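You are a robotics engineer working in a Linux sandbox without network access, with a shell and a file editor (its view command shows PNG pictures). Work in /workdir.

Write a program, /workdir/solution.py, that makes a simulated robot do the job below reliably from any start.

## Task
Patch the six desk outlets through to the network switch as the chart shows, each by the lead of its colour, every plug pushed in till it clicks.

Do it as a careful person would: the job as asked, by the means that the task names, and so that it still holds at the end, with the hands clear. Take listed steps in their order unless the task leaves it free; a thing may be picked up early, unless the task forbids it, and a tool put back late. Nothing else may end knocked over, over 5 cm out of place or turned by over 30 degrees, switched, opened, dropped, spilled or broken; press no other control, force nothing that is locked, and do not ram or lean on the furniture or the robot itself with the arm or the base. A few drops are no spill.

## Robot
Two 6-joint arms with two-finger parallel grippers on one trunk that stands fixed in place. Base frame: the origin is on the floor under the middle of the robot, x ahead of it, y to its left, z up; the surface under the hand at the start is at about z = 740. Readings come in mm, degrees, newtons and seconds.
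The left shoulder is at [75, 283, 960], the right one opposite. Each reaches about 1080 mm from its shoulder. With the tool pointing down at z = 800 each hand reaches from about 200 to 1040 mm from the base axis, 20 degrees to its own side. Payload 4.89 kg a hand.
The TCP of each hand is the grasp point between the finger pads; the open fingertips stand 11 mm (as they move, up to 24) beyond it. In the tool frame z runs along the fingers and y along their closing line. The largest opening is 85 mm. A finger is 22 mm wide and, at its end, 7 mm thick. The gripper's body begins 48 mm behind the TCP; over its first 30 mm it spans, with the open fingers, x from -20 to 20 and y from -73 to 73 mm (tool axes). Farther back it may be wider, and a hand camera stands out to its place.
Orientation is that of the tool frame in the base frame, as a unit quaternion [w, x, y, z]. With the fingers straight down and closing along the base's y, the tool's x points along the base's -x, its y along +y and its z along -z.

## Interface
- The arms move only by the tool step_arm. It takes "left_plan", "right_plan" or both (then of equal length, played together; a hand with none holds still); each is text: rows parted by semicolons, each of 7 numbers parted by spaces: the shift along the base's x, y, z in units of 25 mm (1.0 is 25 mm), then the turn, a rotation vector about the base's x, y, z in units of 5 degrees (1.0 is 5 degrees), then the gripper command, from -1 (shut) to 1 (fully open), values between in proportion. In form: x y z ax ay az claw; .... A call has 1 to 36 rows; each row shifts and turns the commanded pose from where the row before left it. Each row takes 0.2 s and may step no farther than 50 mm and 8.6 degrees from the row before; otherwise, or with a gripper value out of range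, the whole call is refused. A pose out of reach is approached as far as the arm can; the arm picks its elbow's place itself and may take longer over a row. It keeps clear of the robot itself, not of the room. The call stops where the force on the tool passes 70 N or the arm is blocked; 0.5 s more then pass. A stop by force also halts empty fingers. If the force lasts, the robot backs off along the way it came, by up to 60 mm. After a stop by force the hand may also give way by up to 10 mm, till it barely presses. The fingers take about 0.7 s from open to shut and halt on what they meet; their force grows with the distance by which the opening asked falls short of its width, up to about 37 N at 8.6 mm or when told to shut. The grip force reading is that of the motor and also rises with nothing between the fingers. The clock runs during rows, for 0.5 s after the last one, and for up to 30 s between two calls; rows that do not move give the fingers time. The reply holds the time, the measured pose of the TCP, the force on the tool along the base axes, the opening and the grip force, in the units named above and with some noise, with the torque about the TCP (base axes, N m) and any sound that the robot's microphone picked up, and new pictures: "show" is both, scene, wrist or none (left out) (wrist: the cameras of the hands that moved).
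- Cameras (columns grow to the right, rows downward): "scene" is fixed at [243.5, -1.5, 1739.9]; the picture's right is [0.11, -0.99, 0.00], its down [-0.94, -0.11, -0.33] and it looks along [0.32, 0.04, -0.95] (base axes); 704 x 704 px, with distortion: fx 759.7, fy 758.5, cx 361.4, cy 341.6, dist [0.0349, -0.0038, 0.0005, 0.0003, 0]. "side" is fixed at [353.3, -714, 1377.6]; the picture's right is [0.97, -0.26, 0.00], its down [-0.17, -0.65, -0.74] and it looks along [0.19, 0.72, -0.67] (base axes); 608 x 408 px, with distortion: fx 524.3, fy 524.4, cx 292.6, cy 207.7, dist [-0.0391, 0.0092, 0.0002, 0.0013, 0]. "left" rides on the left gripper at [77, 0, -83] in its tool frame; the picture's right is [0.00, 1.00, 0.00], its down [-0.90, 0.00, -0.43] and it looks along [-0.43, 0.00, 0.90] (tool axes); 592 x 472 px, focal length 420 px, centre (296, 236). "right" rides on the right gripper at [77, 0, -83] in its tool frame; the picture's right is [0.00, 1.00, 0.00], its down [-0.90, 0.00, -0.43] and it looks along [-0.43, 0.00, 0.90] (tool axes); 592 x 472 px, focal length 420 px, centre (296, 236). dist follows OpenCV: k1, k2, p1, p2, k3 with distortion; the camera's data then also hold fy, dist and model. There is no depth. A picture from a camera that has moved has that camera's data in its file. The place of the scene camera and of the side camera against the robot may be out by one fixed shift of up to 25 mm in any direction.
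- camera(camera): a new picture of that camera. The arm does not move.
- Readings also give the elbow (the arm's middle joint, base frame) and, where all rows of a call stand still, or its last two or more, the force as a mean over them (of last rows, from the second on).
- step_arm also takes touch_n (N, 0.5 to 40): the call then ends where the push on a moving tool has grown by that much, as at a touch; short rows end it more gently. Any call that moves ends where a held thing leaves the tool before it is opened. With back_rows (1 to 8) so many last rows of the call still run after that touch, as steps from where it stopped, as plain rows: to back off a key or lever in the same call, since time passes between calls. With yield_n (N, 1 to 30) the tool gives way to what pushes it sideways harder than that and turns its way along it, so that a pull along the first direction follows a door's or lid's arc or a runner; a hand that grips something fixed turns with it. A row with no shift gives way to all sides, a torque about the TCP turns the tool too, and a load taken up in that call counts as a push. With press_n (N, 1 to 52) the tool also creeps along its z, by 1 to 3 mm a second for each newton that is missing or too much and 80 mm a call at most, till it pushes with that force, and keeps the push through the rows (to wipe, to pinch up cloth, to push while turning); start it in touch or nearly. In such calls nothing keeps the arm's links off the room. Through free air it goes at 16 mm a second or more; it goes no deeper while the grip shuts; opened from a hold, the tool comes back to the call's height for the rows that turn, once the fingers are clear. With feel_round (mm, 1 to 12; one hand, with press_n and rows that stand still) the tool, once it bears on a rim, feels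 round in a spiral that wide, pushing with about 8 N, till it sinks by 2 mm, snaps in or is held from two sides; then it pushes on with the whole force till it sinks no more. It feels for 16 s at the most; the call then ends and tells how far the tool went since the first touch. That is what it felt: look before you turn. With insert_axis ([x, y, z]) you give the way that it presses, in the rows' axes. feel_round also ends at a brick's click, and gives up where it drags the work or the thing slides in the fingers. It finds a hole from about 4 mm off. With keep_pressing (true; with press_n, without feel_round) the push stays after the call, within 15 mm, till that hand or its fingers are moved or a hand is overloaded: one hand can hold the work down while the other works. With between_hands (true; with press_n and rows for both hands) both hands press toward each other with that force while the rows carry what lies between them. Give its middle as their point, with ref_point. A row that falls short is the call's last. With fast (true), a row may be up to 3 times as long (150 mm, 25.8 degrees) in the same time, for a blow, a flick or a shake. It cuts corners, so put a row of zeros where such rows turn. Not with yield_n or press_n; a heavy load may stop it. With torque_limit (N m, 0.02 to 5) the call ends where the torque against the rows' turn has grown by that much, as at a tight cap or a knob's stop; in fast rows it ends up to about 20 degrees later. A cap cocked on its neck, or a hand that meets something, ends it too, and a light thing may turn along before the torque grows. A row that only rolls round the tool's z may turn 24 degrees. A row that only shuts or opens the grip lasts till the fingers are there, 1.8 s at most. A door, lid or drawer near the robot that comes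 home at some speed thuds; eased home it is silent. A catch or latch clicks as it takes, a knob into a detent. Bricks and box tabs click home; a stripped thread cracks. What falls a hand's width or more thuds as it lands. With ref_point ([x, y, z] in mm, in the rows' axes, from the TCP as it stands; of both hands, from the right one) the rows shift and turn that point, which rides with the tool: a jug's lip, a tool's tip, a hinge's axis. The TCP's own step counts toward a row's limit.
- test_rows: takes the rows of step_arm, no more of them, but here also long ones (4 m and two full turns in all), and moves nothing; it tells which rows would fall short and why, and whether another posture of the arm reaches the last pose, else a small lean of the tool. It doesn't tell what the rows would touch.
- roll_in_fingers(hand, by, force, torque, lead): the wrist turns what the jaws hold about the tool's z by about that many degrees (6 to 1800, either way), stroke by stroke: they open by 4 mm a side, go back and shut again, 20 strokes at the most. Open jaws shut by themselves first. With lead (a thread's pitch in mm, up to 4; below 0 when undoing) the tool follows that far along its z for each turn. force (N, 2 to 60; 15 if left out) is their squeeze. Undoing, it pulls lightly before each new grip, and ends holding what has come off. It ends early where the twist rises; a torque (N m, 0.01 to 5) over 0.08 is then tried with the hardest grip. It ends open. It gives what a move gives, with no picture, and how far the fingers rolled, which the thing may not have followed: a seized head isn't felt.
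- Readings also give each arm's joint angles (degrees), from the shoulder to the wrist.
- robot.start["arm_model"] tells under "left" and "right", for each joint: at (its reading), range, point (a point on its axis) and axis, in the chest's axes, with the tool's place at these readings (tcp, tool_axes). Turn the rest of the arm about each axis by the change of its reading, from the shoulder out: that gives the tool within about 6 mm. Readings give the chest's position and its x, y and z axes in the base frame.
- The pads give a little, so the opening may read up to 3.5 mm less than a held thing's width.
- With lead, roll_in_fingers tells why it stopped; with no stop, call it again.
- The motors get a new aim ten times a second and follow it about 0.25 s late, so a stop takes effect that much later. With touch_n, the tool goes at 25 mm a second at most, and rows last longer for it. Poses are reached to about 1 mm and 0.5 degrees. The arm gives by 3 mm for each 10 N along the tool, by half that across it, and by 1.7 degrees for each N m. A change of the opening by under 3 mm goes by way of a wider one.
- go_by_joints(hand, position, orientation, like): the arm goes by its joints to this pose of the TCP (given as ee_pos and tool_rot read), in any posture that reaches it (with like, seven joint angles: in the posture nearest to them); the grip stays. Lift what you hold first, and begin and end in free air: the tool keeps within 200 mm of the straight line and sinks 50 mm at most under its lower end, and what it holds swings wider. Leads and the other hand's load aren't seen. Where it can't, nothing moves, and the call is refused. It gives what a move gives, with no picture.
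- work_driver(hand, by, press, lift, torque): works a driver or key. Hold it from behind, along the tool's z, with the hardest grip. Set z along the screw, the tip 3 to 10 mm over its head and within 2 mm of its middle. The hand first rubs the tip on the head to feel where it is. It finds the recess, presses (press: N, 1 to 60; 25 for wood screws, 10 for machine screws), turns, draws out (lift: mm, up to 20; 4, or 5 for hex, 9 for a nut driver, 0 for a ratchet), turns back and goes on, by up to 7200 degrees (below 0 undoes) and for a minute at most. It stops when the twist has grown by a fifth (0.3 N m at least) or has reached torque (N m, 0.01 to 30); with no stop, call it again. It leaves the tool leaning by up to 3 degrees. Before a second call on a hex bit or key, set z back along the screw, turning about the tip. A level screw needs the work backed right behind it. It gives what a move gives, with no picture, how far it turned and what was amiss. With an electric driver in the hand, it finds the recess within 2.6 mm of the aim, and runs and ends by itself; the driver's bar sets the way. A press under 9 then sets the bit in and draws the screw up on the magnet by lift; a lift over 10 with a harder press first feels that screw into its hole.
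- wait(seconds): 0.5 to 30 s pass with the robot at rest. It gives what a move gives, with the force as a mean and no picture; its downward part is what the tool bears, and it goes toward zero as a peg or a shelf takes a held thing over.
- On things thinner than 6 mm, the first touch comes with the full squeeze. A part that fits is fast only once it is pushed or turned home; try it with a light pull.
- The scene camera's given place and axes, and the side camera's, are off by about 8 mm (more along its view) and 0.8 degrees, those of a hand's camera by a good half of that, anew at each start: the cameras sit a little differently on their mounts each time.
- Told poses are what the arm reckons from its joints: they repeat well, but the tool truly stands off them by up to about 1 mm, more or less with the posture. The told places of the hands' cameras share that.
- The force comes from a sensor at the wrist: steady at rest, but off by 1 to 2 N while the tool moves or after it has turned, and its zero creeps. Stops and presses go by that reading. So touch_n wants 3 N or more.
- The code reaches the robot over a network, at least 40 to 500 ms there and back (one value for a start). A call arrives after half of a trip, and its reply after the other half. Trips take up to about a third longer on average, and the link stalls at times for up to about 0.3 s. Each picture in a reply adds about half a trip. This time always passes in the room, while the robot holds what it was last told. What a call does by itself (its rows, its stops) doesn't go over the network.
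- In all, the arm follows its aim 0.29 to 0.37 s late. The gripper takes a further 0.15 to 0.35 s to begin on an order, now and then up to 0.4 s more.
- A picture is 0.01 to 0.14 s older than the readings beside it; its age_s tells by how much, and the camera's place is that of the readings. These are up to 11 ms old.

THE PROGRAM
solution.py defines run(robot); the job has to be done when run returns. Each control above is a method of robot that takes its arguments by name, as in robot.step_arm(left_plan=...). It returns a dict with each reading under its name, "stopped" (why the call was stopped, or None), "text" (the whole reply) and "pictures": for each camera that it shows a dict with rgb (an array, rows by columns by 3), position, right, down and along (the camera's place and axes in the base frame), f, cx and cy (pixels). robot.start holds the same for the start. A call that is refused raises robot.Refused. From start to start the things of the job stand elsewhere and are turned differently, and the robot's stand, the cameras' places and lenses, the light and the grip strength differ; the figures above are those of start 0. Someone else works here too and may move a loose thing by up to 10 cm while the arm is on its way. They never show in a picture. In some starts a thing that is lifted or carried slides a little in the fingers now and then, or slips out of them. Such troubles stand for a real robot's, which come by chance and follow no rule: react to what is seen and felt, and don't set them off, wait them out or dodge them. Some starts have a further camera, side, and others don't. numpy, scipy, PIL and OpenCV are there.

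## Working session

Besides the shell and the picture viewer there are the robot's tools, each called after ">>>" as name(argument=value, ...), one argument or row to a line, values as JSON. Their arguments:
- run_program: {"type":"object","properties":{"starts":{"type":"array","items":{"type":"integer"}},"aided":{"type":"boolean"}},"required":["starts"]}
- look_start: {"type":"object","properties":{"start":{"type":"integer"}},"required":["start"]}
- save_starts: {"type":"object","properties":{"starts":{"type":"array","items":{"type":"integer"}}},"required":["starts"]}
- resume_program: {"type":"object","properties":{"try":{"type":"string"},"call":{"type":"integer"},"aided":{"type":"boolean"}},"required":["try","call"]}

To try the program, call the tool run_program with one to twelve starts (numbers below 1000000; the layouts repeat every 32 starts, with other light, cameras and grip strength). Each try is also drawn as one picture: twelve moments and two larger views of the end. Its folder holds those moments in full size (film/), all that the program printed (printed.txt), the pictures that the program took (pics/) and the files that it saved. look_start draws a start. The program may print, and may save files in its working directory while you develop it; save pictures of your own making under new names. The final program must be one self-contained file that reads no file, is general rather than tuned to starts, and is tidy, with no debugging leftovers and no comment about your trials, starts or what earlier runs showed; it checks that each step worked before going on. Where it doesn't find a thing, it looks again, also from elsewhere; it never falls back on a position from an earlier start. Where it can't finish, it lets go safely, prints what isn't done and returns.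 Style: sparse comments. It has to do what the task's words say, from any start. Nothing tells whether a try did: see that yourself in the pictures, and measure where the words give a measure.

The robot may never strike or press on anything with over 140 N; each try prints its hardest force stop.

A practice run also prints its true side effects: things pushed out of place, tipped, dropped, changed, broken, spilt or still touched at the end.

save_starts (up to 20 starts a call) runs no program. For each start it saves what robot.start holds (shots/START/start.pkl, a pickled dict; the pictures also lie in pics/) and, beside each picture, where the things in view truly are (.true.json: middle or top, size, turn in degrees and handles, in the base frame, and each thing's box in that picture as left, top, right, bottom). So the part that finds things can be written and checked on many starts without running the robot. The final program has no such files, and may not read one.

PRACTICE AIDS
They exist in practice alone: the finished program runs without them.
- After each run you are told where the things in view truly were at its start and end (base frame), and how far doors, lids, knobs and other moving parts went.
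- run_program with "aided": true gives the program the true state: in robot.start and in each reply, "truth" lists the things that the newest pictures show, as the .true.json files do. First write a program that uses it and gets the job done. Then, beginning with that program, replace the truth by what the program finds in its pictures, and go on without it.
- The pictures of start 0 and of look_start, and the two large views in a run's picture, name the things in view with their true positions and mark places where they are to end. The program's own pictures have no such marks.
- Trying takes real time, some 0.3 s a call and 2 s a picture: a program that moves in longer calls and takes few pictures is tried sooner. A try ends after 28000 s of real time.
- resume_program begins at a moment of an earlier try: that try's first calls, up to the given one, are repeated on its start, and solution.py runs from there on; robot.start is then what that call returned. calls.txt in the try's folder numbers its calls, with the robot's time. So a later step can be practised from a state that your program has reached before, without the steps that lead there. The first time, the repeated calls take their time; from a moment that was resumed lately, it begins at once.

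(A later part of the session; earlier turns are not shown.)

View /workdir/runs/043_start218/film.png

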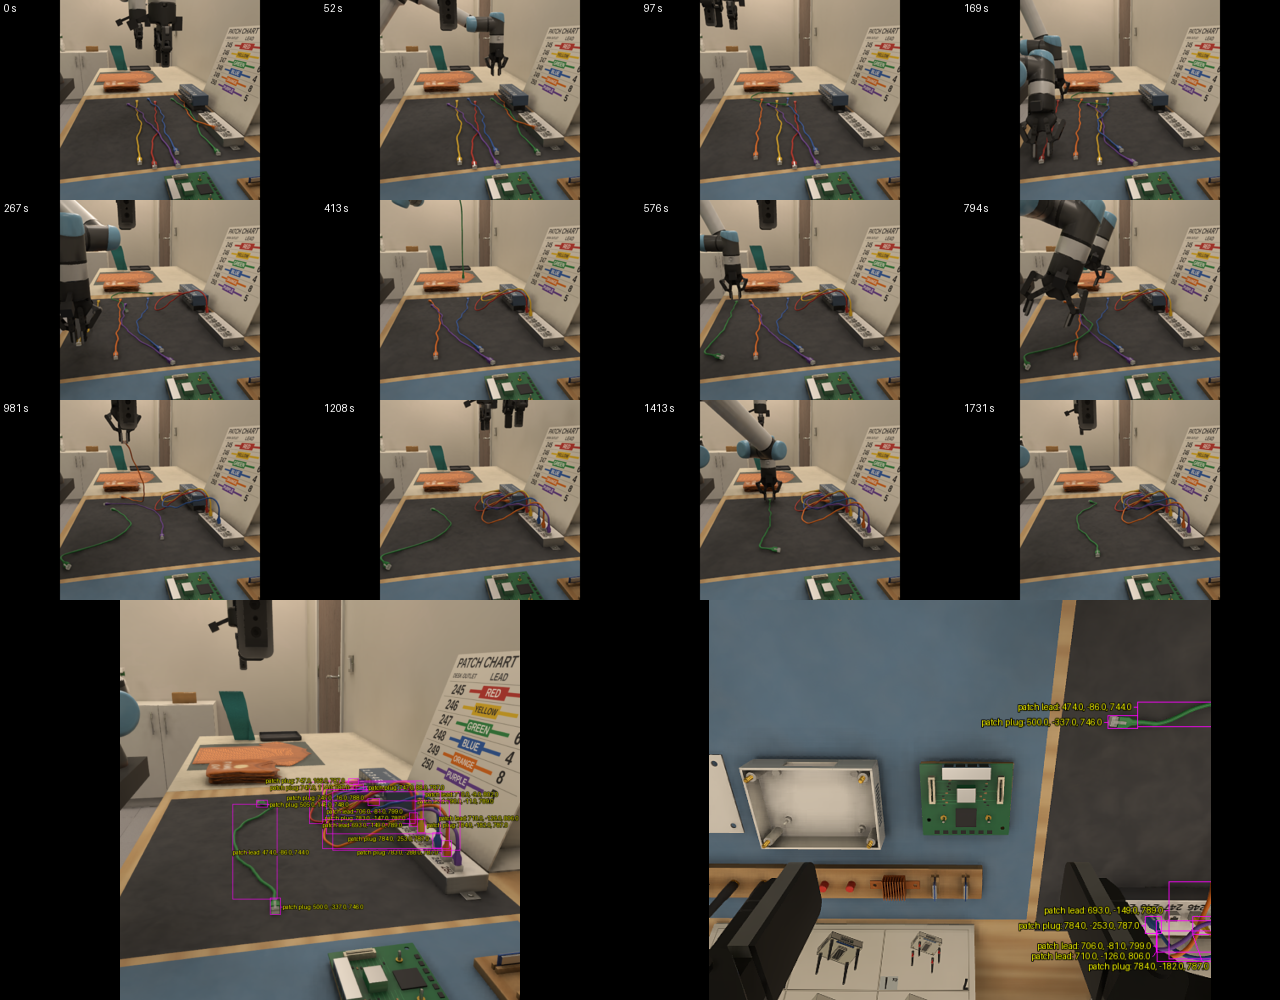

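View /workdir/tmp/a.png

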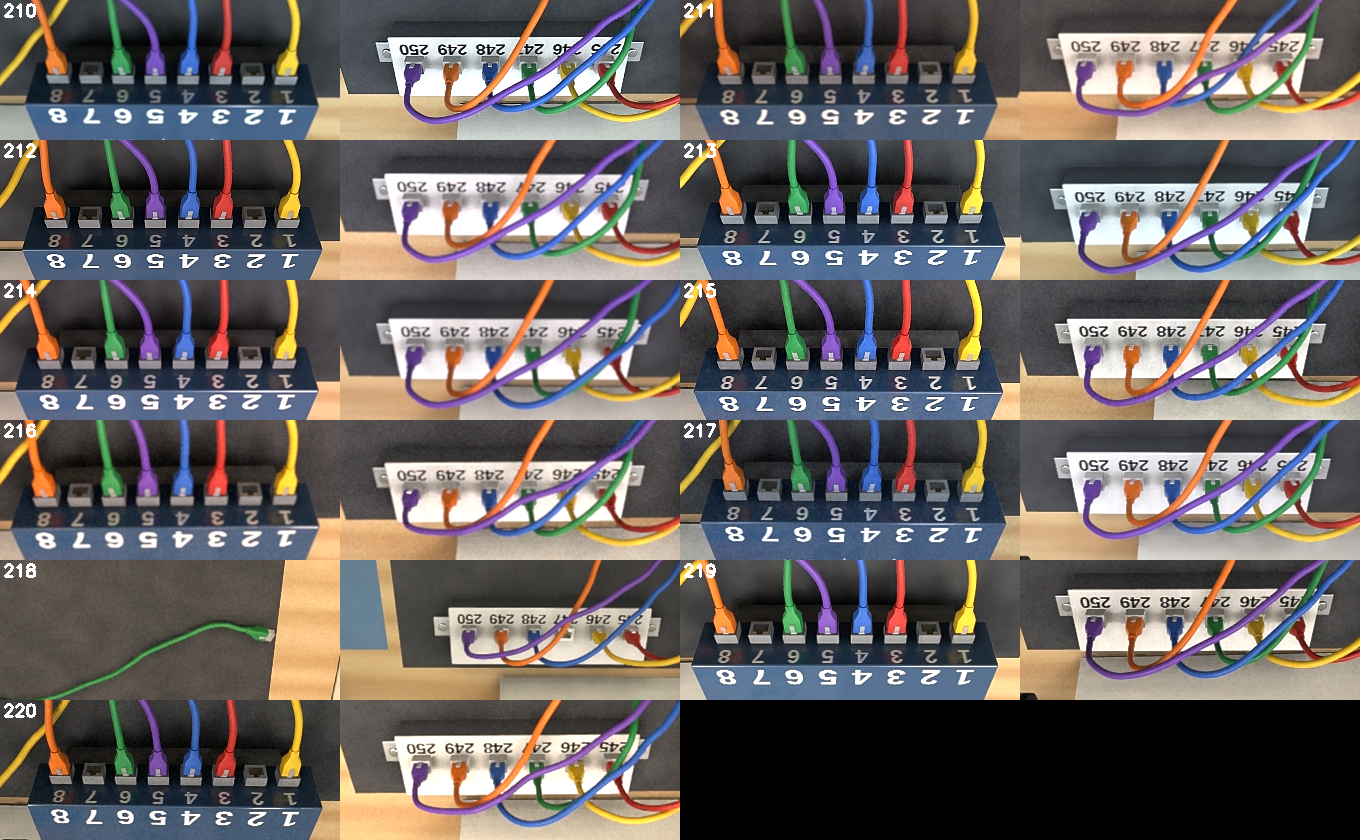

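```bash
cd /workdir && cat src/j_job.py
```

```text
# Distance, yaw and forward lean of the looks at each fixture.
SIGHTS = {"left": [(280, 0, 0), (210, 0, 22), (190, 55, 30), (180, 0, 40), (230, -55, 30)],
          "right": [(230, 0, 0), (260, 0, 12), (220, 70, 12), (200, 0, 30), (220, -70, 12)]}
GOALS = {"left": "the switch", "right": "its outlet"}
PARK = {h: tool_pose([480, 540 * SIDE[h], 1090]) for h in HANDS}
CARRY = TABLE + 200
LEAD_LENGTH = 540.0
PASSING = 45
LOOP_REACH, MAT_REACH = 250.0, 320.0
MISREADINGS = (ValueError, LookupError, np.linalg.LinAlgError, cv2.error)
PECKS = [radius * heading(angle)[::-1] for radius, count in ((0, 1), (1.2, 6), (2.7, 10))
         for angle in sorted(np.arange(count) * 360 / count, key=lambda a: -abs(heading(a)[0]))]


def other(hand):
    return HANDS[hand == "left"]


class Job:
    def __init__(self, robot):
        self.arms = Arms(robot)
        self.cameras = {h: Camera() for h in HANDS}
        self.switch, self.outlets = new_switch(), new_outlets()
        self.fixtures = {"left": self.switch, "right": self.outlets}
        self.jacks, self.loose = {}, {}
        self.offset = {"left": np.array([0, 0, 1.3]), "right": np.array([0, 0, 0.9])}
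        self.held, self.desk, self.on_top = {}, None, None
        self.history, self.blocked = {c: [] for c in COLOURS}, []

    @property
    def middle(self):
        return (self.switch.pose.p + self.outlets.pose.p) / 2

    def jack(self, colour, hand):
        return self.fixtures[hand].jack(self.jacks[colour][hand])

    def look(self, ways, gaps=None):
        if not self.arms.move(ways, gaps, rest=2, look=True):
            self.arms.move({h: self.arms.aim[h] for h in ways}, rest=2, look=True)
        trace_pictures(self.arms.reply["pictures"])
        return {h: View(self.arms.reply["pictures"][h], self.cameras[h]) for h in ways}

    def find_fixtures(self):
        """Finds and measures the switch and the outlets; returns each hand's view of their numbers."""
        for x, y in ((700, -30), (760, -130), (640, 70), (780, 70), (620, -130), (700, -30)):
            self.look({h: tool_pose([x, y + 160 * SIDE[h], 1090]) for h in HANDS})
            pictures = self.arms.reply["pictures"]
            for hand, camera in self.cameras.items():
                camera.mount = Pose()
                camera.balance([pictures[hand]])
            views = [View(pictures[h], self.cameras[h]) for h in HANDS]
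            if find_switch(self.switch, views) and find_outlets(self.outlets, views[1:]):
                looks = [self.look(self.sights(k)) for k in range(5)]
                if all(gauge(self.fixtures[h], self.cameras[h], [look[h] for look in looks]) for h in HANDS):
                    return looks[0]
        return None

    def sights(self, index, shift=0.0):
        ways = {}
        for hand, fixture in self.fixtures.items():
            distance, yaw, lean = SIGHTS[hand][index]
            ways[hand] = viewpoint(fixture.pose.p, distance + shift, yaw, [0, -lean, 0])
        return ways

    def read_chart(self, numbers):
        x, y, _ = self.middle
        for back, aside, lean in ((165, 0, 58), (195, 30, 62), (150, -30, 54), (230, 0, 66)):
            numbers = numbers or self.look(self.sights(0, aside))
            view = self.look({"left": tool_pose([x - 165, y + 330, 1060]),
                              "right": tool_pose([x - back, y + aside, 1060], 0, [0, -lean, 0])})["right"]
            rows = chart_rows(view, [x + 130, y, TABLE + 196], self.switch.yaw)
            if len(rows) == len(COLOURS):
                ports = match_numbers([row[1] for row in rows.values()],
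                                      *jack_numbers(self.switch, numbers["left"], [26, 0, 26], (12, 13), True))
                outlets = match_numbers([row[0] for row in rows.values()],
                                        *jack_numbers(self.outlets, numbers["right"], [-15.5, 0, -9], (18, 8), False))
                if ports is not None and outlets is not None:
                    self.jacks = {c: {"left": p, "right": o} for c, p, o in zip(rows, ports, outlets)}
                    self.loose = {c: set(HANDS) for c in rows}
                    return True
            numbers = None
        return False

    def survey(self, shift):
        x, y, _ = self.middle
        views = []
        for depth in np.linspace(x - 105, 360, 2 + (x > 790)):
            views += self.look({h: tool_pose([depth + shift / 2, y + 205 * SIDE[h] + shift, 1100]) for h in HANDS},
                               dict.fromkeys(HANDS, 85.0)).values()
        sheet = Sheet(level([0, y, TABLE + 4]), (-520, 520), (-x - 150, -240), 1.0)
        self.desk = Desk(views, sheet, self.switch, self.outlets)
        leads = {c: self.desk.lead(c) for c, ends in self.loose.items() if ends}
        trace_desk(self, views, leads)
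        return {c: lead for c, lead in leads.items() if lead}

    def nearer_hand(self, point):
        return "left" if point[1] > self.middle[1] else "right"

    def examine(self, colour, plugs):
        """Takes a close look at plugs, each with the hand under whose name it is given, shying from the chart."""
        looks = []
        shy = {h: 20 * ramp(p.p[0] - self.middle[0], 20, 100) for h, p in plugs.items()}
        for tip, lean, share in ((-30, -4, 1), (-8, 24, 0.5)):
            ways = {h: viewpoint(p.p, 255, 90, [tip, (lean + share * shy[h]) * np.sign(500 - p.p[0]), 0])
                    for h, p in plugs.items()}
            looks.append(self.look({**PARK, **ways} if len(plugs) < 2 and not looks else ways))
        handles = {}
        for hand, near in plugs.items():
            views, sheet = [look[hand] for look in looks], Sheet(level(near.p), (-90, 90), (-90, 90), 0.7)
            desks = [Desk([view], sheet, self.switch, self.outlets) for view in views]
            rough = find_plug(views, desks, colour, near)
            if rough:
                pose, quarters, misfit = fit_plug(views, colour, rough)
                if misfit < POOR_FIT:
                    handles[hand] = Handle(colour, pose, quarters, desks, misfit=misfit)
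        return handles

    def examine_one(self, colour, plug):
        hand = self.nearer_hand(plug.p)
        return self.examine(colour, {hand: plug}).get(hand)

    def plug_handles(self, lead):
        """The lead's loose plugs, by the hand that is to plug each in."""
        colour, loose = lead.colour, self.loose[lead.colour]
        if len(loose) == 1:
            hand = next(iter(loose))
            jack = self.jack(colour, other(hand)).p
            ends = [p for piece in self.desk.pieces(colour) for p in piece.plugs.values() if p]
            ends = [p for p in ends if np.linalg.norm((p.p - jack)[:2]) > 45]
            found = [handle for handle in (self.examine_one(colour, p) for p in ends) if handle]
            return {hand: min(found, key=lambda handle: handle.misfit)} if found else {}
        plugs = {h: p for h, p in lead.plugs.items() if p and self.switch.distance(p.p) > 35}
        if len(plugs) == 2 and plugs["left"].p[1] - plugs["right"].p[1] > 300:
            return self.examine(colour, plugs)
        found = {h: self.examine_one(colour, p) for h, p in plugs.items()}
        return {h: handle for h, handle in found.items() if handle}

    def under_loops(self, point):
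        """Whether a point lies where the leads that are plugged in already hang."""
        spans = [self.jack(c, h).p[1] for c, ends in self.loose.items() for h in HANDS if h not in ends]
        return bool(spans) and point[0] > self.middle[0] - LOOP_REACH and min(spans) - 20 < point[1] < max(spans) + 30

    def off_mat(self, point):
        """Whether a point lies beside the work place, where other things stand."""
        return abs(point[1] - self.middle[1]) > MAT_REACH

    def hindrance(self, point):
        """How much is against taking a lead at a point."""
        blocks = sum(np.linalg.norm(point[:2] - place[:2]) < 25 + 2 * height for place, height in self.blocked)
        return 100 * self.under_loops(point) + 4 * max(abs(point[1] - self.middle[1]) - MAT_REACH, 0) + 250 * blocks

    def patch_grasps(self, colour, handles):
        """Grasps from which all the lead's loose plugs can go straight into their jacks, or None."""
        grasps = {}
        for hand in self.loose[colour]:
            handle = handles.get(hand)
            if not handle or not handle.sure or handle.quarters or handle.pose.R[2, 2] < 0.95:
                return None
            tool = handle.pose @ PATCH_GRIP[hand]
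            gap = handle.opening_for(tool, self.fixtures.values())
            trace_if(gap != 27.7 or self.under_loops(handle.pose.p), "  patch grasp", hand, gap, self.under_loops(handle.pose.p))
            if not gap or not -30 < lean_and_yaw(tool.R)[1] < 150 or SIDE[hand] * (tool.p - self.middle)[1] < -100:
                return None
            grasps[hand] = Grasp(handle, tool, gap)
        if len(grasps) == 2:
            left, right = (handles[h].pose.p for h in HANDS)
            if left[1] - right[1] < 300 or self.under_loops(left) or self.under_loops(right):
                return None
        return grasps

    def moving_grasps(self, lead, handles):
        """The grasps by which the lead can be laid out anew, the best first."""
        free, options = len(self.loose[lead.colour]) == 2, []
        for end, handle in handles.items():
            slants = (PASSING, 0) if free and handle.sure and handle.quarters == 2 else (0,)
            for slant, raised in itertools.product(slants, (0, 3.5, max(TABLE + 10.6 - handle.pose.p[2], 1))):
                cost = 40 * raised + 30 * (end == "right") - 300 * bool(slant) + 700 * (not handle.sure)
                options.append((cost, handle, slant, raised))
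        quarters = {end: handle.quarters for end, handle in handles.items() if handle.sure}
        for end in HANDS if free else ():
            line = lead.line if end == "left" else lead.line[::-1]
            roll = quarters.get(end, -quarters.get(other(end), 0) % 4)
            for k in range(25, len(line) // 2, 8):
                cable = frame([*line[k, :2], TABLE + 5.4], line[k - 5] - line[k + 5])
                pose = cable @ Pose([11, 0, 0], turn(90 * roll * X))
                options.append((300 + 2 * k, Handle(lead.colour, pose, roll, [self.desk], 2.0 * k), 0, 0))
        options.sort(key=lambda option: option[0] + self.hindrance(option[1].pose.p))
        for _, handle, slant, raised in options:
            for ahead in (True,) if slant else (True, False):
                tool = handle.level @ grip(slant, ahead, 0.0 if handle.back else 3.0 + raised * bool(slant), raised)
                gap = handle.opening_for(tool, self.fixtures.values())
                if gap and abs(lean_and_yaw(tool.R)[1]) < 125:
                    yield Grasp(handle, tool, gap, slant)
                    break

    def take(self, grasps):
        """Shuts the hands on their handles; returns whether each holds what it should."""
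        arms = self.arms
        ways = {h: [g.above(CARRY - g.tool.p[2]), g.above(110 if self.off_mat(g.tool.p) else 22)]
                for h, g in grasps.items()}
        if arms.move({**PARK, **ways}, {h: g.gap for h, g in grasps.items()}, rest=2):
            for hand, grasp in grasps.items():
                if not arms.move({hand: [grasp.above(4), grasp.tool]}, step=4, touch_n=6):
                    arms.move({hand: arms.aim[hand].moved(0.7 * Z)})
                    height = arms.pose(hand).p[2] - grasp.tool.p[2]
                    self.blocked += [(grasp.tool.p, height)] * int(height > 9)
        trace("  at", *[(arms.pose(h).p - g.tool.p).round(1) for h, g in grasps.items()])
        if all(np.linalg.norm(arms.pose(h).p - g.tool.p) < 2.8 for h, g in grasps.items()):
            arms.move({}, dict.fromkeys(grasps, SHUT), rest=4)
            trace("  shut", [(arms.opening(h), arms.reply[h + "_finger_force"]) for h in grasps])
            if all(abs(arms.opening(h) + 1 - g.handle.width) < g.handle.doubt for h, g in grasps.items()):
                self.held = {h: g.hold(arms.pose(h)) for h, g in grasps.items()}
                return True
        self.let_go({h: g.gap for h, g in grasps.items()})
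        return False

    def check_holds(self, colour, hands, slack):
        """Looks at the plugs in the fingers; allows for a slide of more than the slack, and refuses a large one."""
        for hand, view in self.look({h: self.arms.aim[h] for h in hands}).items():
            trace_hold(self, hand, colour)
            slide, misfit = slide_in_hand(view, colour, self.plug_pose(hand))
            moved = np.linalg.norm(slide([8, 0, 0]) - [8, 0, 0])
            if misfit > 140 or moved > 7 or slide.p[0] < -3 or abs(turn_of(slide.R)[1]) > 9:
                print("The %s plug sits badly in the %s hand, and is to be taken anew." % (colour, hand))
                return False
            if moved > slack:
                self.held[hand] = slide.inv() @ self.held[hand]
        return True

    def let_go(self, gaps):
        if gaps:
            self.arms.move({}, gaps, rest=3)
            self.held = {h: hold for h, hold in self.held.items() if h not in gaps}
            self.withdraw(gaps)

    def withdraw(self, hands):
        clear = {h: self.arms.aim[h] @ Pose([0, 0, -45]) for h in hands}
        self.arms.move({h: [pose, pose.moved(max(CARRY - pose.p[2], 0) * Z)] for h, pose in clear.items()}, step=25)

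    def carry(self, ways, step, rest=1):
        """Moves held plugs through poses of their own; returns whether they are all still held at the end."""
        tools = {h: [pose @ self.held[h] for pose in way] for h, way in ways.items()}
        arrived = self.arms.move(tools, step=step, rest=rest)
        for hand in [h for h in self.held if self.arms.opening(h) < 2]:
            print("The lead slipped out of the %s hand." % hand)
            trace("  lost", hand)
            del self.held[hand]
        return arrived and all(h in self.held for h in ways)

    def plug_pose(self, hand):
        return self.arms.pose(hand) @ self.held[hand].inv()

    def free_strip(self, colour):
        """Where to put the lead's plugs down, in the open on the robot's side of the desk."""
        x, y, _ = self.middle
        loose = self.loose[colour]
        if len(loose) == 2:
            layouts = [{h: [depth, y + aside + 265 * SIDE[h]] for h in HANDS}
                       for depth in np.arange(x - LOOP_REACH - 20, 315, -15) for aside in (0, -25, 25)]
        else:
            hand = next(iter(loose))
            jack = self.jack(colour, other(hand)).p
            layouts = [{hand: jack[:2] + reach * heading(180 - SIDE[hand] * angle)[:2]}
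                       for angle in (45, 55, 35, 25) for reach in (410, 380, 350)]

        def room(layout):
            spots = [[p[0] + u, p[1] + v, TABLE] for p in layout.values() for u in (-25, 0, 25) for v in (-40, 0, 40)]
            return min(self.desk.room(np.array(spots), colour).min(), 30)

        return {h: frame([*p, TABLE + 7], SIDE[h] * Y) for h, p in max(layouts, key=room).items()}

    def lay_out(self, grasp):
        """Draws the lead off the desk by one end, and lays it down straight on the free strip, latch up if it can."""
        hand, handle = self.nearer_hand(grasp.tool.p), grasp.handle
        trace("  relay", hand, handle.pose.p.round(), "back", handle.back, "q", handle.quarters, "z %.1f" % grasp.tool.p[2], grasp.gap, grasp.slant)
        if not self.take({hand: grasp}):
            return False
        loose, targets = self.loose[handle.colour], self.free_strip(handle.colour)
        end = other(hand) if len(loose) == 2 else next(iter(loose))
        roll = 90 * handle.quarters if handle.back else (0, 40, 180, -40)[handle.quarters]
        along, drop = SIDE[end] * Y, LEAD_LENGTH - handle.back + 25
        here = self.plug_pose(hand)
        way = [here.moved(45 * Z)]
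        if len(loose) == 2:
            way.append(here.moved([targets[hand].p[0] - here.p[0], 0, 70]))
        if grasp.slant and self.carry({hand: way}, step=35, rest=0):
            way = []
            if self.hand_over(hand):
                hand, roll = end, 0
                way = [Pose(targets[end].p + 130 * X + (drop - 45) * Z - drop * along, self.plug_pose(hand).R),
                       targets[end].moved(30 * X + 0.6 * drop * (Z - along))]
        if hand in self.held:
            last = targets[end] @ Pose([-handle.back, 0, 0], turn(roll * X))
            last = last.moved(max(TABLE + 2 - (last @ self.held[hand])(hand_outline(30))[:, 2].min(), 0) * Z)
            if len(loose) < 2:
                way.append(Pose([*(here.p + last.p)[:2] / 2, TABLE + 150], here.R))
            elif hand != end:
                way.append(last.moved(drop * Z - (drop + 35) * along))
            self.carry({hand: way + [last.moved(50 * Z - 25 * along)]}, step=35, rest=2)
            self.set_down({hand: last})
        return True

    def hand_over(self, giver):
        """Passes a plug that lay latch down to the other hand; each holds one corner of the boot."""
        arms, taker = self.arms, other(giver)
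        plug = frame([520, 0, TABLE + LEAD_LENGTH - 40], turn(30 * Y) @ X, SIDE[taker] * Y)
        hold = grip(PASSING, True, 17.0)
        if not self.carry({giver: [plug.moved(40 * Z), plug]}, step=35, rest=3):
            return False
        tool = self.plug_pose(giver) @ hold
        approach = [tool @ Pose([0, 0, -back]) for back in (130, 40)]
        if arms.move({taker: approach}, {taker: 30.0}, rest=2) and arms.move({taker: tool}, step=8):
            trace_pass(self)
            arms.move({}, {taker: SHUT}, rest=4)
            trace("  passed", arms.opening(taker), arms.force(taker), (tool.inv() @ arms.pose(taker)).p)
            if 11 < arms.opening(taker) < 15:
                self.held[taker] = hold
                del self.held[giver]
        free = other(next(iter(self.held)))
        arms.move({}, {free: 30.0}, rest=3)
        arms.move({free: [arms.aim[free] @ Pose([0, 0, -130]), PARK[free]]})
        return free == giver

    def set_down(self, targets):
        """Lowers held plugs to the desk and lets go: at their targets, or else with upright hands where they are."""
        arms, ways = self.arms, {h: [target.moved(8 * Z)] for h, target in targets.items() if h in self.held}
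        arrived = ways and self.carry(ways, step=20)
        for hand, hold in self.held.items():
            if arrived:
                tool = targets[hand] @ hold
            else:
                tool = tool_pose([*arms.aim[hand].p[:2], TABLE + TIP + 1], lean_and_yaw(arms.aim[hand].R)[1])
                arms.move({hand: [Pose(arms.aim[hand].p, tool.R), tool.moved(100 * Z)]}, step=20)
            arms.move({hand: tool}, step=5, rest=0, touch_n=6)
        self.let_go(dict.fromkeys(self.held, 30.0))

    def put_down(self, colour):
        """Gives up on the plugs in hand and puts them back on the desk."""
        self.let_go({h: 21.0 for h in HANDS if h not in self.held and self.arms.gap[h] == SHUT})
        if self.held:
            targets = self.free_strip(colour)
            if len(self.held) == 1:
                self.arms.move({h: PARK[h] for h in HANDS if h not in self.held})
            places = {h: self.plug_pose(h) for h in self.held}
            self.carry({h: [place.moved(max(TABLE + 140 - place.p[2], 0) * Z), targets[h].moved(140 * Z)]
                        for h, place in places.items()}, step=25)
            self.set_down(targets)

    def bring_to_jacks(self, colour):
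        ways, both = {}, len(self.held) == 2
        covered = any(len(ends) < 2 for c, ends in self.loose.items() if c != colour)
        places = {h: self.plug_pose(h) for h in self.held}
        centre = np.mean([place.p for place in places.values()], 0)
        for hand, here in places.items():
            way = [here.moved(40 * Z + 0.05 * (centre - here.p))]
            if both and covered:
                depth = min(self.middle[0] - LOOP_REACH - 70, centre[0])
                way.append(Pose([depth, way[0].p[1], TABLE + 50], here.R))
            way.append(Pose([*(way[-1].p + 0.1 * (centre - way[-1].p))[:2], TABLE + 170], here.R))
            jack = self.jack(colour, hand) @ Pose(self.offset[hand])
            over = jack @ Pose([-30, 0, 0])
            ways[hand] = way + [Pose([*over.p[:2], TABLE + 170], over.R), over]
        return self.carry(ways, step=30)

    def relax(self, hand):
        self.arms.move({hand: Pose(self.arms.pose(hand).p, self.arms.aim[hand].R)}, rest=0)

    def feed(self, hand, aim, first, deepest, trial=False):
        """Feeds the plug in by small steps; tells if it clicked, met the rim, slid in the fingers or jammed.

        A trial ends before the click, as soon as the plug has entered."""
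        arms = self.arms
        snaps, rest, touch = arms.sounds["snap"], arms.force(hand), None
        trace("  push", hand)
        for fed in np.arange(first, deepest + 11, 2.5):
            if not self.carry({hand: [aim @ Pose([fed, 0, 0])]}, step=4, rest=0):
                break
            depth, force = aim.inv()(self.plug_pose(hand).p)[0], (arms.force(hand) - rest) @ aim.R
            load = -force[0]
            trace_more("%.1f:%.0f(%.0f,%.0f)" % (depth, load, *force[1:]))
            if arms.sounds["snap"] > snaps:
                self.carry({hand: [aim @ Pose([fed + np.clip((17 - load) / 2.5, 0, 3), 0, 0])]}, step=4, rest=0)
                return "click"
            touch = depth if touch is None and load > 3 else touch
            if load > (11 if depth < -6.2 else 19) and depth < min(touch + 1.2, deepest - 6):
                return "rim"
            if trial and 6 < load < 18 and depth > max(touch + 1.2, -6.8):
                return "entered"
            if trace_force(hand, load, depth, first): return "slid"
            if load > 30 or depth > deepest:
                return "slid" if 8 < load < 25 and np.hypot(*force[1:]) < 5.5 else "jam"
        return "jam"

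    def push(self, hand, aim, trial):
        """Pushes a plug in; where the fingers slide on it, they take the cable and push it on by its back."""
        if not self.carry({hand: [aim @ Pose([-13, 0, 0])]}, step=12, rest=2):
            return "jam"
        outcome = self.feed(hand, aim, -6, 1, trial)
        trace_more(outcome)
        if outcome == "slid":
            self.relax(hand)
            self.arms.move({}, {hand: 17.5}, rest=3)
            self.held[hand] = Pose([-14, 0, 0]) @ self.held[hand]
            self.carry({hand: [aim @ Pose([-5, 0, 0])]}, step=8, rest=2)
            trace_look(self, hand)
            self.arms.move({}, {hand: SHUT}, rest=3)
            trace_look(self, hand)
            outcome = "pushed home" if self.feed(hand, aim, -2.5, 10) == "click" else "stuck"
            trace_more(outcome, self.arms.opening(hand))
            trace_look(self, hand)
        if outcome not in ("click", "pushed home") and hand in self.held:
            self.carry({hand: [aim @ Pose([-13, 0, 0])]}, step=8, rest=0)
        return outcome

    def seat(self, colour, hand, trial):
        """Tries the plug at the jack's measured place and then round it; returns whether it went in."""
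        jack, jams = self.jack(colour, hand), 0
        trace_probe(self, colour, hand, trial)
        for peck in PECKS:
            outcome = self.push(hand, jack @ Pose(self.offset[hand] + SIDE[hand] * peck), trial)
            if outcome == "entered" and hand in self.held:
                self.held[hand] = Pose(SIDE[hand] * peck) @ self.held[hand]
                return True
            if outcome == "click" and hand in self.held:
                found = jack.inv()(self.plug_pose(hand).p)
                self.offset[hand][1:] += np.clip(found - self.offset[hand], -1.5, 1.5)[1:] / 2
                trace("  seated", colour, hand, found.round(1), (jack.R.T @ self.arms.force(hand)).round())
            if outcome in ("click", "pushed home"):
                self.loose[colour].remove(hand)
                self.relax(hand)
                self.let_go({hand: 21.0})
                return True
            jams += outcome == "jam"
            if hand not in self.held or outcome == "stuck" or jams > 2:
                break
            if outcome == "jam" and not self.check_holds(colour, [hand], 1.5):
                break
        return False

    def patch(self, colour, grasps):
        """Tries the switch end before the outlet end is seated, since a lead is easily taken anew only while free."""
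        if not self.take(grasps):
            return False
        if self.bring_to_jacks(colour) and self.check_holds(colour, grasps, 3):
            for hand, trial in [("left", True)] * (len(grasps) == 2) + [("right", False), ("left", False)]:
                if hand in self.loose[colour] and not (hand in self.held and self.seat(colour, hand, trial)):
                    print("The %s plug did not go into %s, and is to be taken anew." % (colour, GOALS[hand]))
                    break
        self.put_down(colour)
        return True

    def check_jacks(self):
        """Looks at the jacks that should hold plugs, and counts a plug as loose again where its jack is empty."""
        self.arms.sounds["pop"] = 0
        looks = [self.look(self.sights(k, 120), dict.fromkeys(HANDS, 85.0)) for k in (1, 2, 4)]
        for colour, ends in self.loose.items():
            for hand in set(HANDS) - ends:
                jack = self.jack(colour, hand)
                boot = jack([[(x, y, 0) for y in (-4, 4)] for x in (-4, -10)])
                seen = [tint(hsv_of(look[hand].sample(boot), 0.1), colour).mean() for look in looks]
                trace("  jack", colour, hand, np.round(seen, 2))
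                if max(seen) < 0.6 and any(spot_jack(look[hand], jack, (2, 2)) is not None for look in looks):
                    ends.add(hand)

    def advance(self, lead, leads, aside):
        """Plugs a lead in if it lies ready, and otherwise lays it out; tells which, or that the grasp missed."""
        colour, past = lead.colour, self.history[lead.colour]
        buried = len(self.loose[colour]) == 2 and colour != self.on_top and any(
            lead.crossings_under(top) for top in leads.values() if top is not lead and len(self.loose[top.colour]) == 2)
        trace("t=%.0f" % self.arms.reply["clock"], colour, sorted(self.loose[colour]), "buried" * buried, "aside" * aside, " ".join("%s%d" % (c[0], l.length) for c, l in leads.items() if not 530 < l.length < 555))
        misses = len(list(itertools.takewhile("missed".__eq__, reversed(past))))
        handles = self.plug_handles(lead)
        grasps = not (aside or buried or misses > 1) and self.patch_grasps(colour, handles)
        if grasps:
            return "patched" if self.patch(colour, grasps) else "missed"
        options = list(itertools.islice(self.moving_grasps(lead, handles), 1 + misses // 2))
        if options and self.lay_out(options[-1]):
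            self.on_top = colour
            return "laid"
        return "missed"

    def next_lead(self, waiting, leads):
        """Goes from the left outlet to the right, since each lead arches over the outlets to the left of its own.

        A loose lead that lies on the outlets comes first, to be laid aside."""
        due = min(waiting, key=lambda c: (len(self.history[c]) // 9, self.jacks[c]["right"]))
        draped = [c for c, lead in leads.items() if len(self.loose[c]) == 2 and len(self.history[c]) < 4
                  and (self.outlets.distance(lead.line) < -2).sum() > 8]
        return (draped[0], True) if draped and due not in draped else (due, False)

    def work(self):
        for step in range(70):
            if self.arms.sounds["pop"] or not any(self.loose.values()):
                self.check_jacks()
            waiting = [c for c, ends in self.loose.items() if ends and len(self.history[c]) < 18]
            if not waiting:
                break
            trace_limit(self, step)
            colour, outcome = waiting[0], "missed"
            try:
                leads = self.survey(20 * (step % 3 - 1))
                colour, aside = self.next_lead(waiting, leads)
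                if colour in leads:
                    outcome = self.advance(leads[colour], leads, aside)
            except MISREADINGS as error:
                print("A look at the leads was of no use:", error)
                trace_error()
                self.put_down(colour)
            self.history[colour].append(outcome)

    def finish(self):
        """Puts down whatever is still held, takes the hands clear and tells what is not done."""
        self.set_down({})
        self.arms.move(PARK)
        for colour, ends in self.loose.items():
            for hand in sorted(ends):
                print("Not done: the %s lead is not plugged into %s." % (colour, GOALS[hand]))
        if self.loose and not any(self.loose.values()):
            print("All six leads are patched, and every plug has clicked in.")


def run(robot):
    job = Job(robot)
    trace_begin(job)
    try:
        numbers = job.find_fixtures()
        if not numbers:
            print("Nothing is patched: the switch and the outlets were not found.")
        elif not job.read_chart(numbers):
            print("Nothing is patched: the chart could not be read.")
        else:
            job.work()
    except MISREADINGS as error:
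        print("Stopped, since the pictures could not be read:", error)
        trace_error()
    job.finish()
    trace_end(job)
```

```bash
cd /workdir && cat src/f_leads.py src/g_plug.py src/h_grasp.py
```

```text
def thin_parts(tinted, grain):
    """The mask of a lead's colour, without specks and without things too broad to be a lead."""
    mask = (tinted > 0.5).astype(np.uint8)
    broad = cv2.morphologyEx((tinted > 0.25).astype(np.uint8), cv2.MORPH_OPEN, disc(23 / grain))
    mask[cv2.dilate(broad, disc(31 / grain)) > 0] = 0
    mask = cv2.morphologyEx(cv2.morphologyEx(mask, cv2.MORPH_CLOSE, disc(3 / grain)), cv2.MORPH_OPEN, disc(2.5 / grain))
    _, areas, labels = blobs(mask)
    return np.append(False, areas * grain ** 2 > 25)[labels].astype(np.uint8)


def centre_line(mask, cover, grain):
    """The longest course along a mask, which may pass under what `cover` marks, as pixels 2 mm apart."""
    spots = np.argwhere(mask)[:, ::-1]
    cells = np.unique(spots * grain // 3, axis=0, return_inverse=True)[1].ravel()
    if len(spots) * grain ** 2 < 150 or cells.max() > 3000:
        return None
    spots = np.stack([np.bincount(cells, c) for c in spots.T], 1) / np.bincount(cells)[:, None]
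    apart = np.linalg.norm(spots[:, None] - spots, axis=-1) * grain
    links = np.where(apart < 8, apart, 0)
    bare = cv2.dilate(cover | mask, disc(9 / grain)) == 0
    for a, b in zip(*minimum_spanning_tree(apart).nonzero()):
        if 8 <= apart[a, b] < 220:
            u, v = np.linspace(spots[a], spots[b], 30).round().astype(int).T
            links[a, b] = apart[a, b] * (bare[v, u].mean() < 0.25 + 8 / apart[a, b])
    links = sparse.csr_matrix(links)
    courses, groups = [], connected_components(links, directed=False)[1]
    for group in np.argsort(-np.bincount(groups))[:3]:
        reach = [(groups == group) * 1.0]
        for _ in range(3):
            reach.append(np.nan_to_num(dijkstra(links, False, np.argmax(reach[-1])), posinf=-1))
        courses.append((reach[-1].max(), reach[-1], reach[-2]))
    length, forth, back = max(courses, key=lambda c: c[0])
    if length < 30:
        return None
    on = (forth >= 0) & (forth + back < length + 20)
    marks, spots = (forth - back + length)[on] / 2, spots[on]
    weights = np.exp(-0.5 * ((marks[:, None] - marks) / 3.0) ** 2)
    weights /= weights.sum(1, keepdims=True)
    marks, spots = weights @ marks, weights @ spots
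    order = np.argsort(marks)
    return np.stack([np.interp(np.arange(marks.min(), marks.max(), 2.0), marks[order], c[order]) for c in spots.T], 1)


def plug_at_end(line, mask, sheet):
    """The rough pose of the plug at a course's last point, or None if the course ends without one."""
    spots = sheet.point(np.argwhere(mask)[:, ::-1])
    place = frame(line[-1], line[-4] - line[max(-16, -len(line))])
    for _ in range(3):
        local = place.inv()(spots)
        near = local[(np.abs(local[:, 1]) < 10) & (local[:, 0] > -36) & (local[:, 0] < 12)]
        if len(near) < 10:
            return None
        front = np.percentile(near[:, 0], 98)
        boot, neck = near[near[:, 0] > front - 11], near[near[:, 0] < front - 20]
        if len(neck):
            place = frame(place([front, boot[:, 1].mean(), 0]), place.R @ (boot.mean(0) - neck.mean(0)))
    return place if len(boot) * sheet.grain ** 2 > 80 else None


class Lead:
    """A lead as it lies: its course from the left end to the right, and its plugs."""

    def __init__(self, colour, line, desk):
        sheet, mask = desk.sheet, desk.masks[colour]
        self.colour = colour
        self.line = sheet.point(line if sheet.point(line[0])[1] > sheet.point(line[-1])[1] else line[::-1])
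        self.length = 2.0 * len(line)
        self.plugs = {"left": plug_at_end(self.line[::-1], mask, sheet), "right": plug_at_end(self.line, mask, sheet)}
        u, v = sheet.pixel(self.line).round().astype(int).T
        noses = [plug([a, 0, 0]) for plug in self.plugs.values() if plug for a in range(-6, 9, 2)]
        self.body = np.vstack([self.line, *noses])
        self.seen = np.append(desk.tints[colour][v, u], [0.7] * len(noses))

    def crossings_under(self, other):
        """At how many places the other lead lies on this one."""
        apart, nearest = cKDTree(other.body).query(self.body)
        places, count = ndimage.label(ndimage.binary_closing(apart < 3.5, np.ones(5)) | (apart < 3.5))
        return sum((self.seen - other.seen[nearest])[places == k + 1].min() < -0.4 for k in range(count))


class Desk:
    """The leads on a patch of the desk, as some views show them."""

    def __init__(self, views, sheet, switch, outlets):
        self.sheet, self.rooms = sheet, {}
        hsv = hsv_of(sheet.draw(views, switch.hides))
        behind = sheet.map(lambda points: outlets.pose.inv()(points)[..., 0] > 110)
        self.tints = {c: tint(hsv, c) * ~behind for c in COLOURS}
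        self.masks = {c: thin_parts(self.tints[c], sheet.grain) for c in COLOURS}
        unseen = (hsv[..., 2] < 1) | (sheet.map(outlets.distance) < 12)
        self.cover = (unseen | np.any(list(self.masks.values()), 0)).astype(np.uint8)

    def pieces(self, colour):
        """The stretches of a lead, the longest first; one that hangs in the air breaks where two views meet."""
        mask, grain = self.masks[colour].copy(), self.sheet.grain
        for _ in range(3):
            line = centre_line(mask, self.cover, grain)
            if line is None:
                return
            yield Lead(colour, line, self)
            cv2.polylines(mask, [line.round().astype(np.int32)], False, 0, int(24 / grain))

    def lead(self, colour):
        return next(self.pieces(colour), None)

    def room(self, points, colour):
        """How far each point is from the leads of other colours."""
        if colour not in self.rooms:
            others = np.any([mask for c, mask in self.masks.items() if c != colour], 0)
            self.rooms[colour] = cv2.distanceTransform((~others).astype(np.uint8), cv2.DIST_L2, 3) * self.sheet.grain
        return ndimage.map_coordinates(self.rooms[colour], self.sheet.pixel(points).T[::-1], order=1, mode="nearest")


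def prism(*sections, bevel=0.0):
    """The corners of a body given by its cross sections (x, half width, bottom, top)."""
    return np.unique([(x, side * (half - bevel * k), z) for x, half, bottom, top in sections for side in (-1, 1)
                      for k in (0, 1) for z in (bottom + bevel * (1 - k), top - bevel * (1 - k))], axis=0)


BOOT = prism((0, 6.8, -5.5, 5.5), (-11.8, 6.7, -5.6, 5.6), (-17.8, 3.8, -4.1, 4.1), bevel=0.9)
NECK = prism((-17.8, 3.7, -4, 4), (-24, 3.3, -3.3, 3.3), (-32, 2.9, -2.9, 2.9), bevel=1.2)
NOSE = prism((0, 5.85, -3.8, 3.8), (8, 5.85, -3.8, 3.8))
LATCH = prism((6.5, 1.75, 4, 5), (-8.1, 1.75, 6.5, 7.5))
GOOD_FIT, POOR_FIT = 35, 80


class Silhouette:
    """The coloured part of a plug as one view shows it, to be compared with a plug's shape."""

    def __init__(self, view, colour, rough):
        self.view = view
        hsv = hsv_of(view.rgb, 0.6)
        self.scale = view.f[0] / np.linalg.norm(rough.p - view.pose.p)
        window = view.project(rough(prism((12, 15, -5, 5), (-27, 15, -5, 5))))
        inside = cv2.fillConvexPoly(np.zeros(hsv.shape[:2], np.uint8), cv2.convexHull(window.astype(np.int32)), 1)
        step = max(1, int(self.scale / 1.2))
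        self.pixels = np.argwhere(inside[::step, ::step])[:, ::-1] * step
        u, v = self.pixels.T
        tinted = tint(hsv, colour)
        chroma = hsv[..., 1] * hsv[..., 2] * (tinted > 0.02)
        share = chroma / (cv2.dilate(chroma, disc(2.5 * self.scale)) + 1)
        seen = cv2.morphologyEx(np.minimum(2 * tinted, ramp(share, 0.2, 0.65)), cv2.MORPH_CLOSE, disc(3))
        others = np.max([tint(hsv[v, u], c) for c in COLOURS if c != colour], 0)
        self.seen, self.weight = seen[v, u], step / self.scale * (1 - 0.6 * others)

    def depth_in(self, corners):
        hull = cv2.convexHull(self.view.project(corners).astype(np.float32))[:, 0].astype(float)
        edges = np.roll(hull, -1, 0) - hull
        inward = edges[:, ::-1] * [-1, 1] / (np.linalg.norm(edges, axis=1, keepdims=True) + 1e-9)
        return (inward @ self.pixels.T - (hull * inward).sum(1)[:, None]).min(0)

    def misfit(self, plug, swell):
        eye = plug.inv()(self.view.pose.p)
        depth = np.maximum(self.depth_in(plug(BOOT)), self.depth_in(plug(NECK)))
        for part, in_front in ((NOSE, eye[0] > 0), (LATCH, eye[2] > 5)):
            if in_front:
                depth = np.minimum(depth, -self.depth_in(plug(part)))
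        return (ramp(depth + swell, -1.1, 1.1) - self.seen) * self.weight


def nearest_point(starts, directions):
    across = [np.eye(3) - np.outer(d, d) for d in directions]
    return np.linalg.solve(sum(across), sum(a @ s for a, s in zip(across, starts)))


def refine(function, x, steps, rounds):
    """Gauss-Newton with given difference steps; returns the parameters and the sum of squares."""
    x, now = np.array(x, float), function(x)
    for _ in range(rounds):
        slopes = np.stack([function(x + step) - now for step in np.diag(steps)], 1)
        change = -steps * np.linalg.solve(slopes.T @ slopes + 1e-3 * np.eye(len(x)), slopes.T @ now)
        trials = [(x + share * change, function(x + share * change)) for share in (1.0, 2.0)]
        better, then = min(trials, key=lambda t: t[1] @ t[1])
        if then @ then > 0.998 * now @ now:
            break
        x, now = better, then
    return x, now @ now


def fit_plug(views, colour, rough):
    """A plug's pose, how many quarter turns it is rolled from latch up, and the misfit in mm2 for each view."""
    silhouettes = [Silhouette(view, colour, rough) for view in views]

    def pose_of(x, quarters):
        return Pose(x[:3], turn(x[3] * Z) @ turn(x[4] * Y) @ turn((x[5] + 90 * quarters) * X))

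    def misfit(x, quarters):
        leanings = [(x[2] - rough.p[2]) / 4, 2 * np.arcsinh(x[4] / 12), 2 * np.arcsinh(x[5] / 12), x[6] * 2]
        return np.concatenate([s.misfit(pose_of(x, quarters), x[6]) for s in silhouettes] + [leanings])

    def fit(start, quarters, rounds):
        return (*refine(lambda x: misfit(x, quarters), start, steps, rounds), quarters)

    steps, yaw = np.array([0.2, 0.2, 0.3, 0.8, 1.5, 1.5, 0.2]), bearing(rough.R[:, 0])
    start = fit([*rough.p, yaw, 0, 0, 0], 2, 6)[0]
    fits = [fit([*start[:5], 0, 0], q, 8) for q in range(4)]
    if min(cost for _, cost, _ in fits) > GOOD_FIT * len(views):
        places = start[:5], [*rough.p, yaw, 0], [*rough.p + 6 * Z, yaw, 0]
        fits += [fit([*place, roll, 0], q, 14) for place, q, roll in itertools.product(places, range(4), (-30, 30))]
    x, cost, quarters = min(fits, key=lambda found: found[1])
    trace("  fit", colour, x[:6].round(1), [round(f[1]) for f in fits[:4]], *[quarters, round(cost)] * (len(fits) > 4))
    rest = TABLE + (6.8 if quarters % 2 else 5.4)
    if x[2] < rest + 2.0 and abs(x[4]) < 7 and abs(x[5]) < 18:
        free = [0, 1, 3, 6]
        x[[2, 4, 5]] = rest, 0, 0
        x[free] = refine(lambda y: misfit([y[0], y[1], rest, y[2], 0, 0, y[3]], quarters), x[free], steps[free], 6)[0]
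    return pose_of(x, quarters), quarters, cost / len(views)


def slide_in_hand(view, colour, plug):
    """How a held plug sits against where it is thought to be, and the misfit in mm2."""
    silhouette = Silhouette(view, colour, plug)

    def misfit(x):
        return np.append(silhouette.misfit(plug @ Pose(x[:3], turn(x[3] * Y)), x[4]), x * [0.5, 2, 0.7, 0.15, 2])

    steps = np.array([0.2, 0.2, 0.3, 1.5, 0.2])
    fits = [refine(misfit, np.array([along, 0, 0, 0, 0.0]), steps, 10) for along in (-5, 0, 5)]
    x, cost = min(fits, key=lambda fit: fit[1])
    trace("  in hand", x.round(1), round(cost))
    return Pose([x[0], 0, x[2]], turn(x[3] * Y)), cost


def find_plug(views, desks, colour, near):
    """The rough pose of a plug close to an expected one, from where its end lies in each view."""
    ends = []
    for desk in desks:
        lead = desk.lead(colour)
        plugs = [p for p in (lead.plugs.values() if lead else ()) if p and p.R[:, 0] @ near.R[:, 0] > 0.5]
        plugs = [p for p in plugs if np.linalg.norm(p.p - near.p) < 60]
        if not plugs:
            return None
        ends.append(min(plugs, key=lambda p: np.linalg.norm(p.p - near.p)))
    rays = [unit(end.p - view.pose.p) for end, view in zip(ends, views)]
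    place = nearest_point([end.p for end in ends], rays)
    if not TABLE - 6 < place[2] < TABLE + 100:
        return None
    if place[2] < TABLE + 12:
        place = np.mean([end.p + ray * (TABLE + 5.5 - end.p[2]) / ray[2] for end, ray in zip(ends, rays)], 0)
    return frame(place, sum(end.R[:, 0] for end in ends))


TIP = 24.0
SHUT = 0.0


def grip(slant, camera_ahead, forward=0.0, raised=0.0):
    """The tool's pose against a level plug that it takes from above, with the fingertips just clear of the desk."""
    sine, cosine = np.sin(np.radians(slant)), np.cos(np.radians(slant))
    origin = [forward - TIP * sine - 11 * cosine, 0, TIP * cosine + 11 * abs(sine) - 4.6 + raised]
    return frame(origin, np.array([cosine, 0, sine]) * (1 if camera_ahead else -1), np.array([sine, 0, -cosine]))


PATCH_GRIP = {"left": grip(0, False, -1.0), "right": grip(36, True, 0.5)}


def hand_outline(gap):
    """Points on the outside of the hand and its camera, in the tool frame."""
    rings = np.array([(TIP, 11, gap / 2 + 7), (-2, 11, gap / 2 + 9), (-14, 14, gap / 2 + 22), (-30, 19, gap / 2 + 38),
                      (-60, 20, 68), (-78, 36, 60), (-150, 45, 45)])
    rings = np.stack([np.interp(np.arange(0, 6.01, 0.25), range(7), column) for column in rings.T], 1)
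    body = [(a * x, b * y, z) for z, x, y in rings for a, b in itertools.product((-1, 0, 1), repeat=2)]
    return np.vstack([body, LENS(list(itertools.product((-16, 16), (-16, 16), (-26, 4))))])


def fingertips(gap, width):
    """Points on the ends of the fingers, all the way that they sweep as they shut on a thing."""
    across = np.arange(width / 2 + 1.5, gap / 2 + 7.6, 1.5)
    return np.array([(x, side * y, TIP) for x in np.linspace(-11, 11, 9) for side in (-1, 1) for y in across])


class Handle:
    """A place at which a lead can be taken: a plug, or the cable some way back from one.

    `level` is its frame with z up; `quarters` is how far the lead is rolled there from latch up."""

    def __init__(self, colour, pose, quarters, desks, back=0.0, misfit=0.0):
        self.colour, self.pose, self.quarters, self.desks, self.back = colour, pose, quarters, desks, back
        self.misfit, self.sure = misfit, misfit < GOOD_FIT
        self.level = frame(pose.p, pose.R[:, 0])
        square = self.sure and np.abs(self.level.R[:, 2] @ pose.R).max() > 0.94
        self.width = 5.5 if back else 11.0 if quarters % 2 and square else 13.7
        self.doubt = 2.5 if square else 4.0

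    def opening_for(self, tool, fixtures):
        """The widest opening with which the hand can come down here, or None."""
        for gap in np.array([14, 10, 7]) + max(self.width, 11):
            outline, tips = tool(hand_outline(gap)), tool(fingertips(gap, self.width))
            low = tips[tips[:, 2] < TABLE + 5.7]
            if (min(fixture.distance(outline).min() for fixture in fixtures) > 2 and outline[-8:, 2].min() > TABLE + 25
                    and all((desk.room(low, self.colour) > 0).all() for desk in self.desks)):
                return gap
        return None


class Grasp:
    def __init__(self, handle, tool, gap, slant=0):
        self.handle, self.tool, self.gap, self.slant = handle, tool, gap, slant

    def above(self, height):
        return self.tool.moved(height * Z)

    def hold(self, tool):
        """The tool's pose in the plug's frame once the fingers have shut there, which centres the plug between them."""
        found, flat = self.handle.level.inv() @ tool, X + Z
        centred = frame(found.p * flat, found.R[:, 0] * flat, found.R[:, 2] * flat)
        return Pose(R=turn(-90 * self.handle.quarters * X)) @ centred
```

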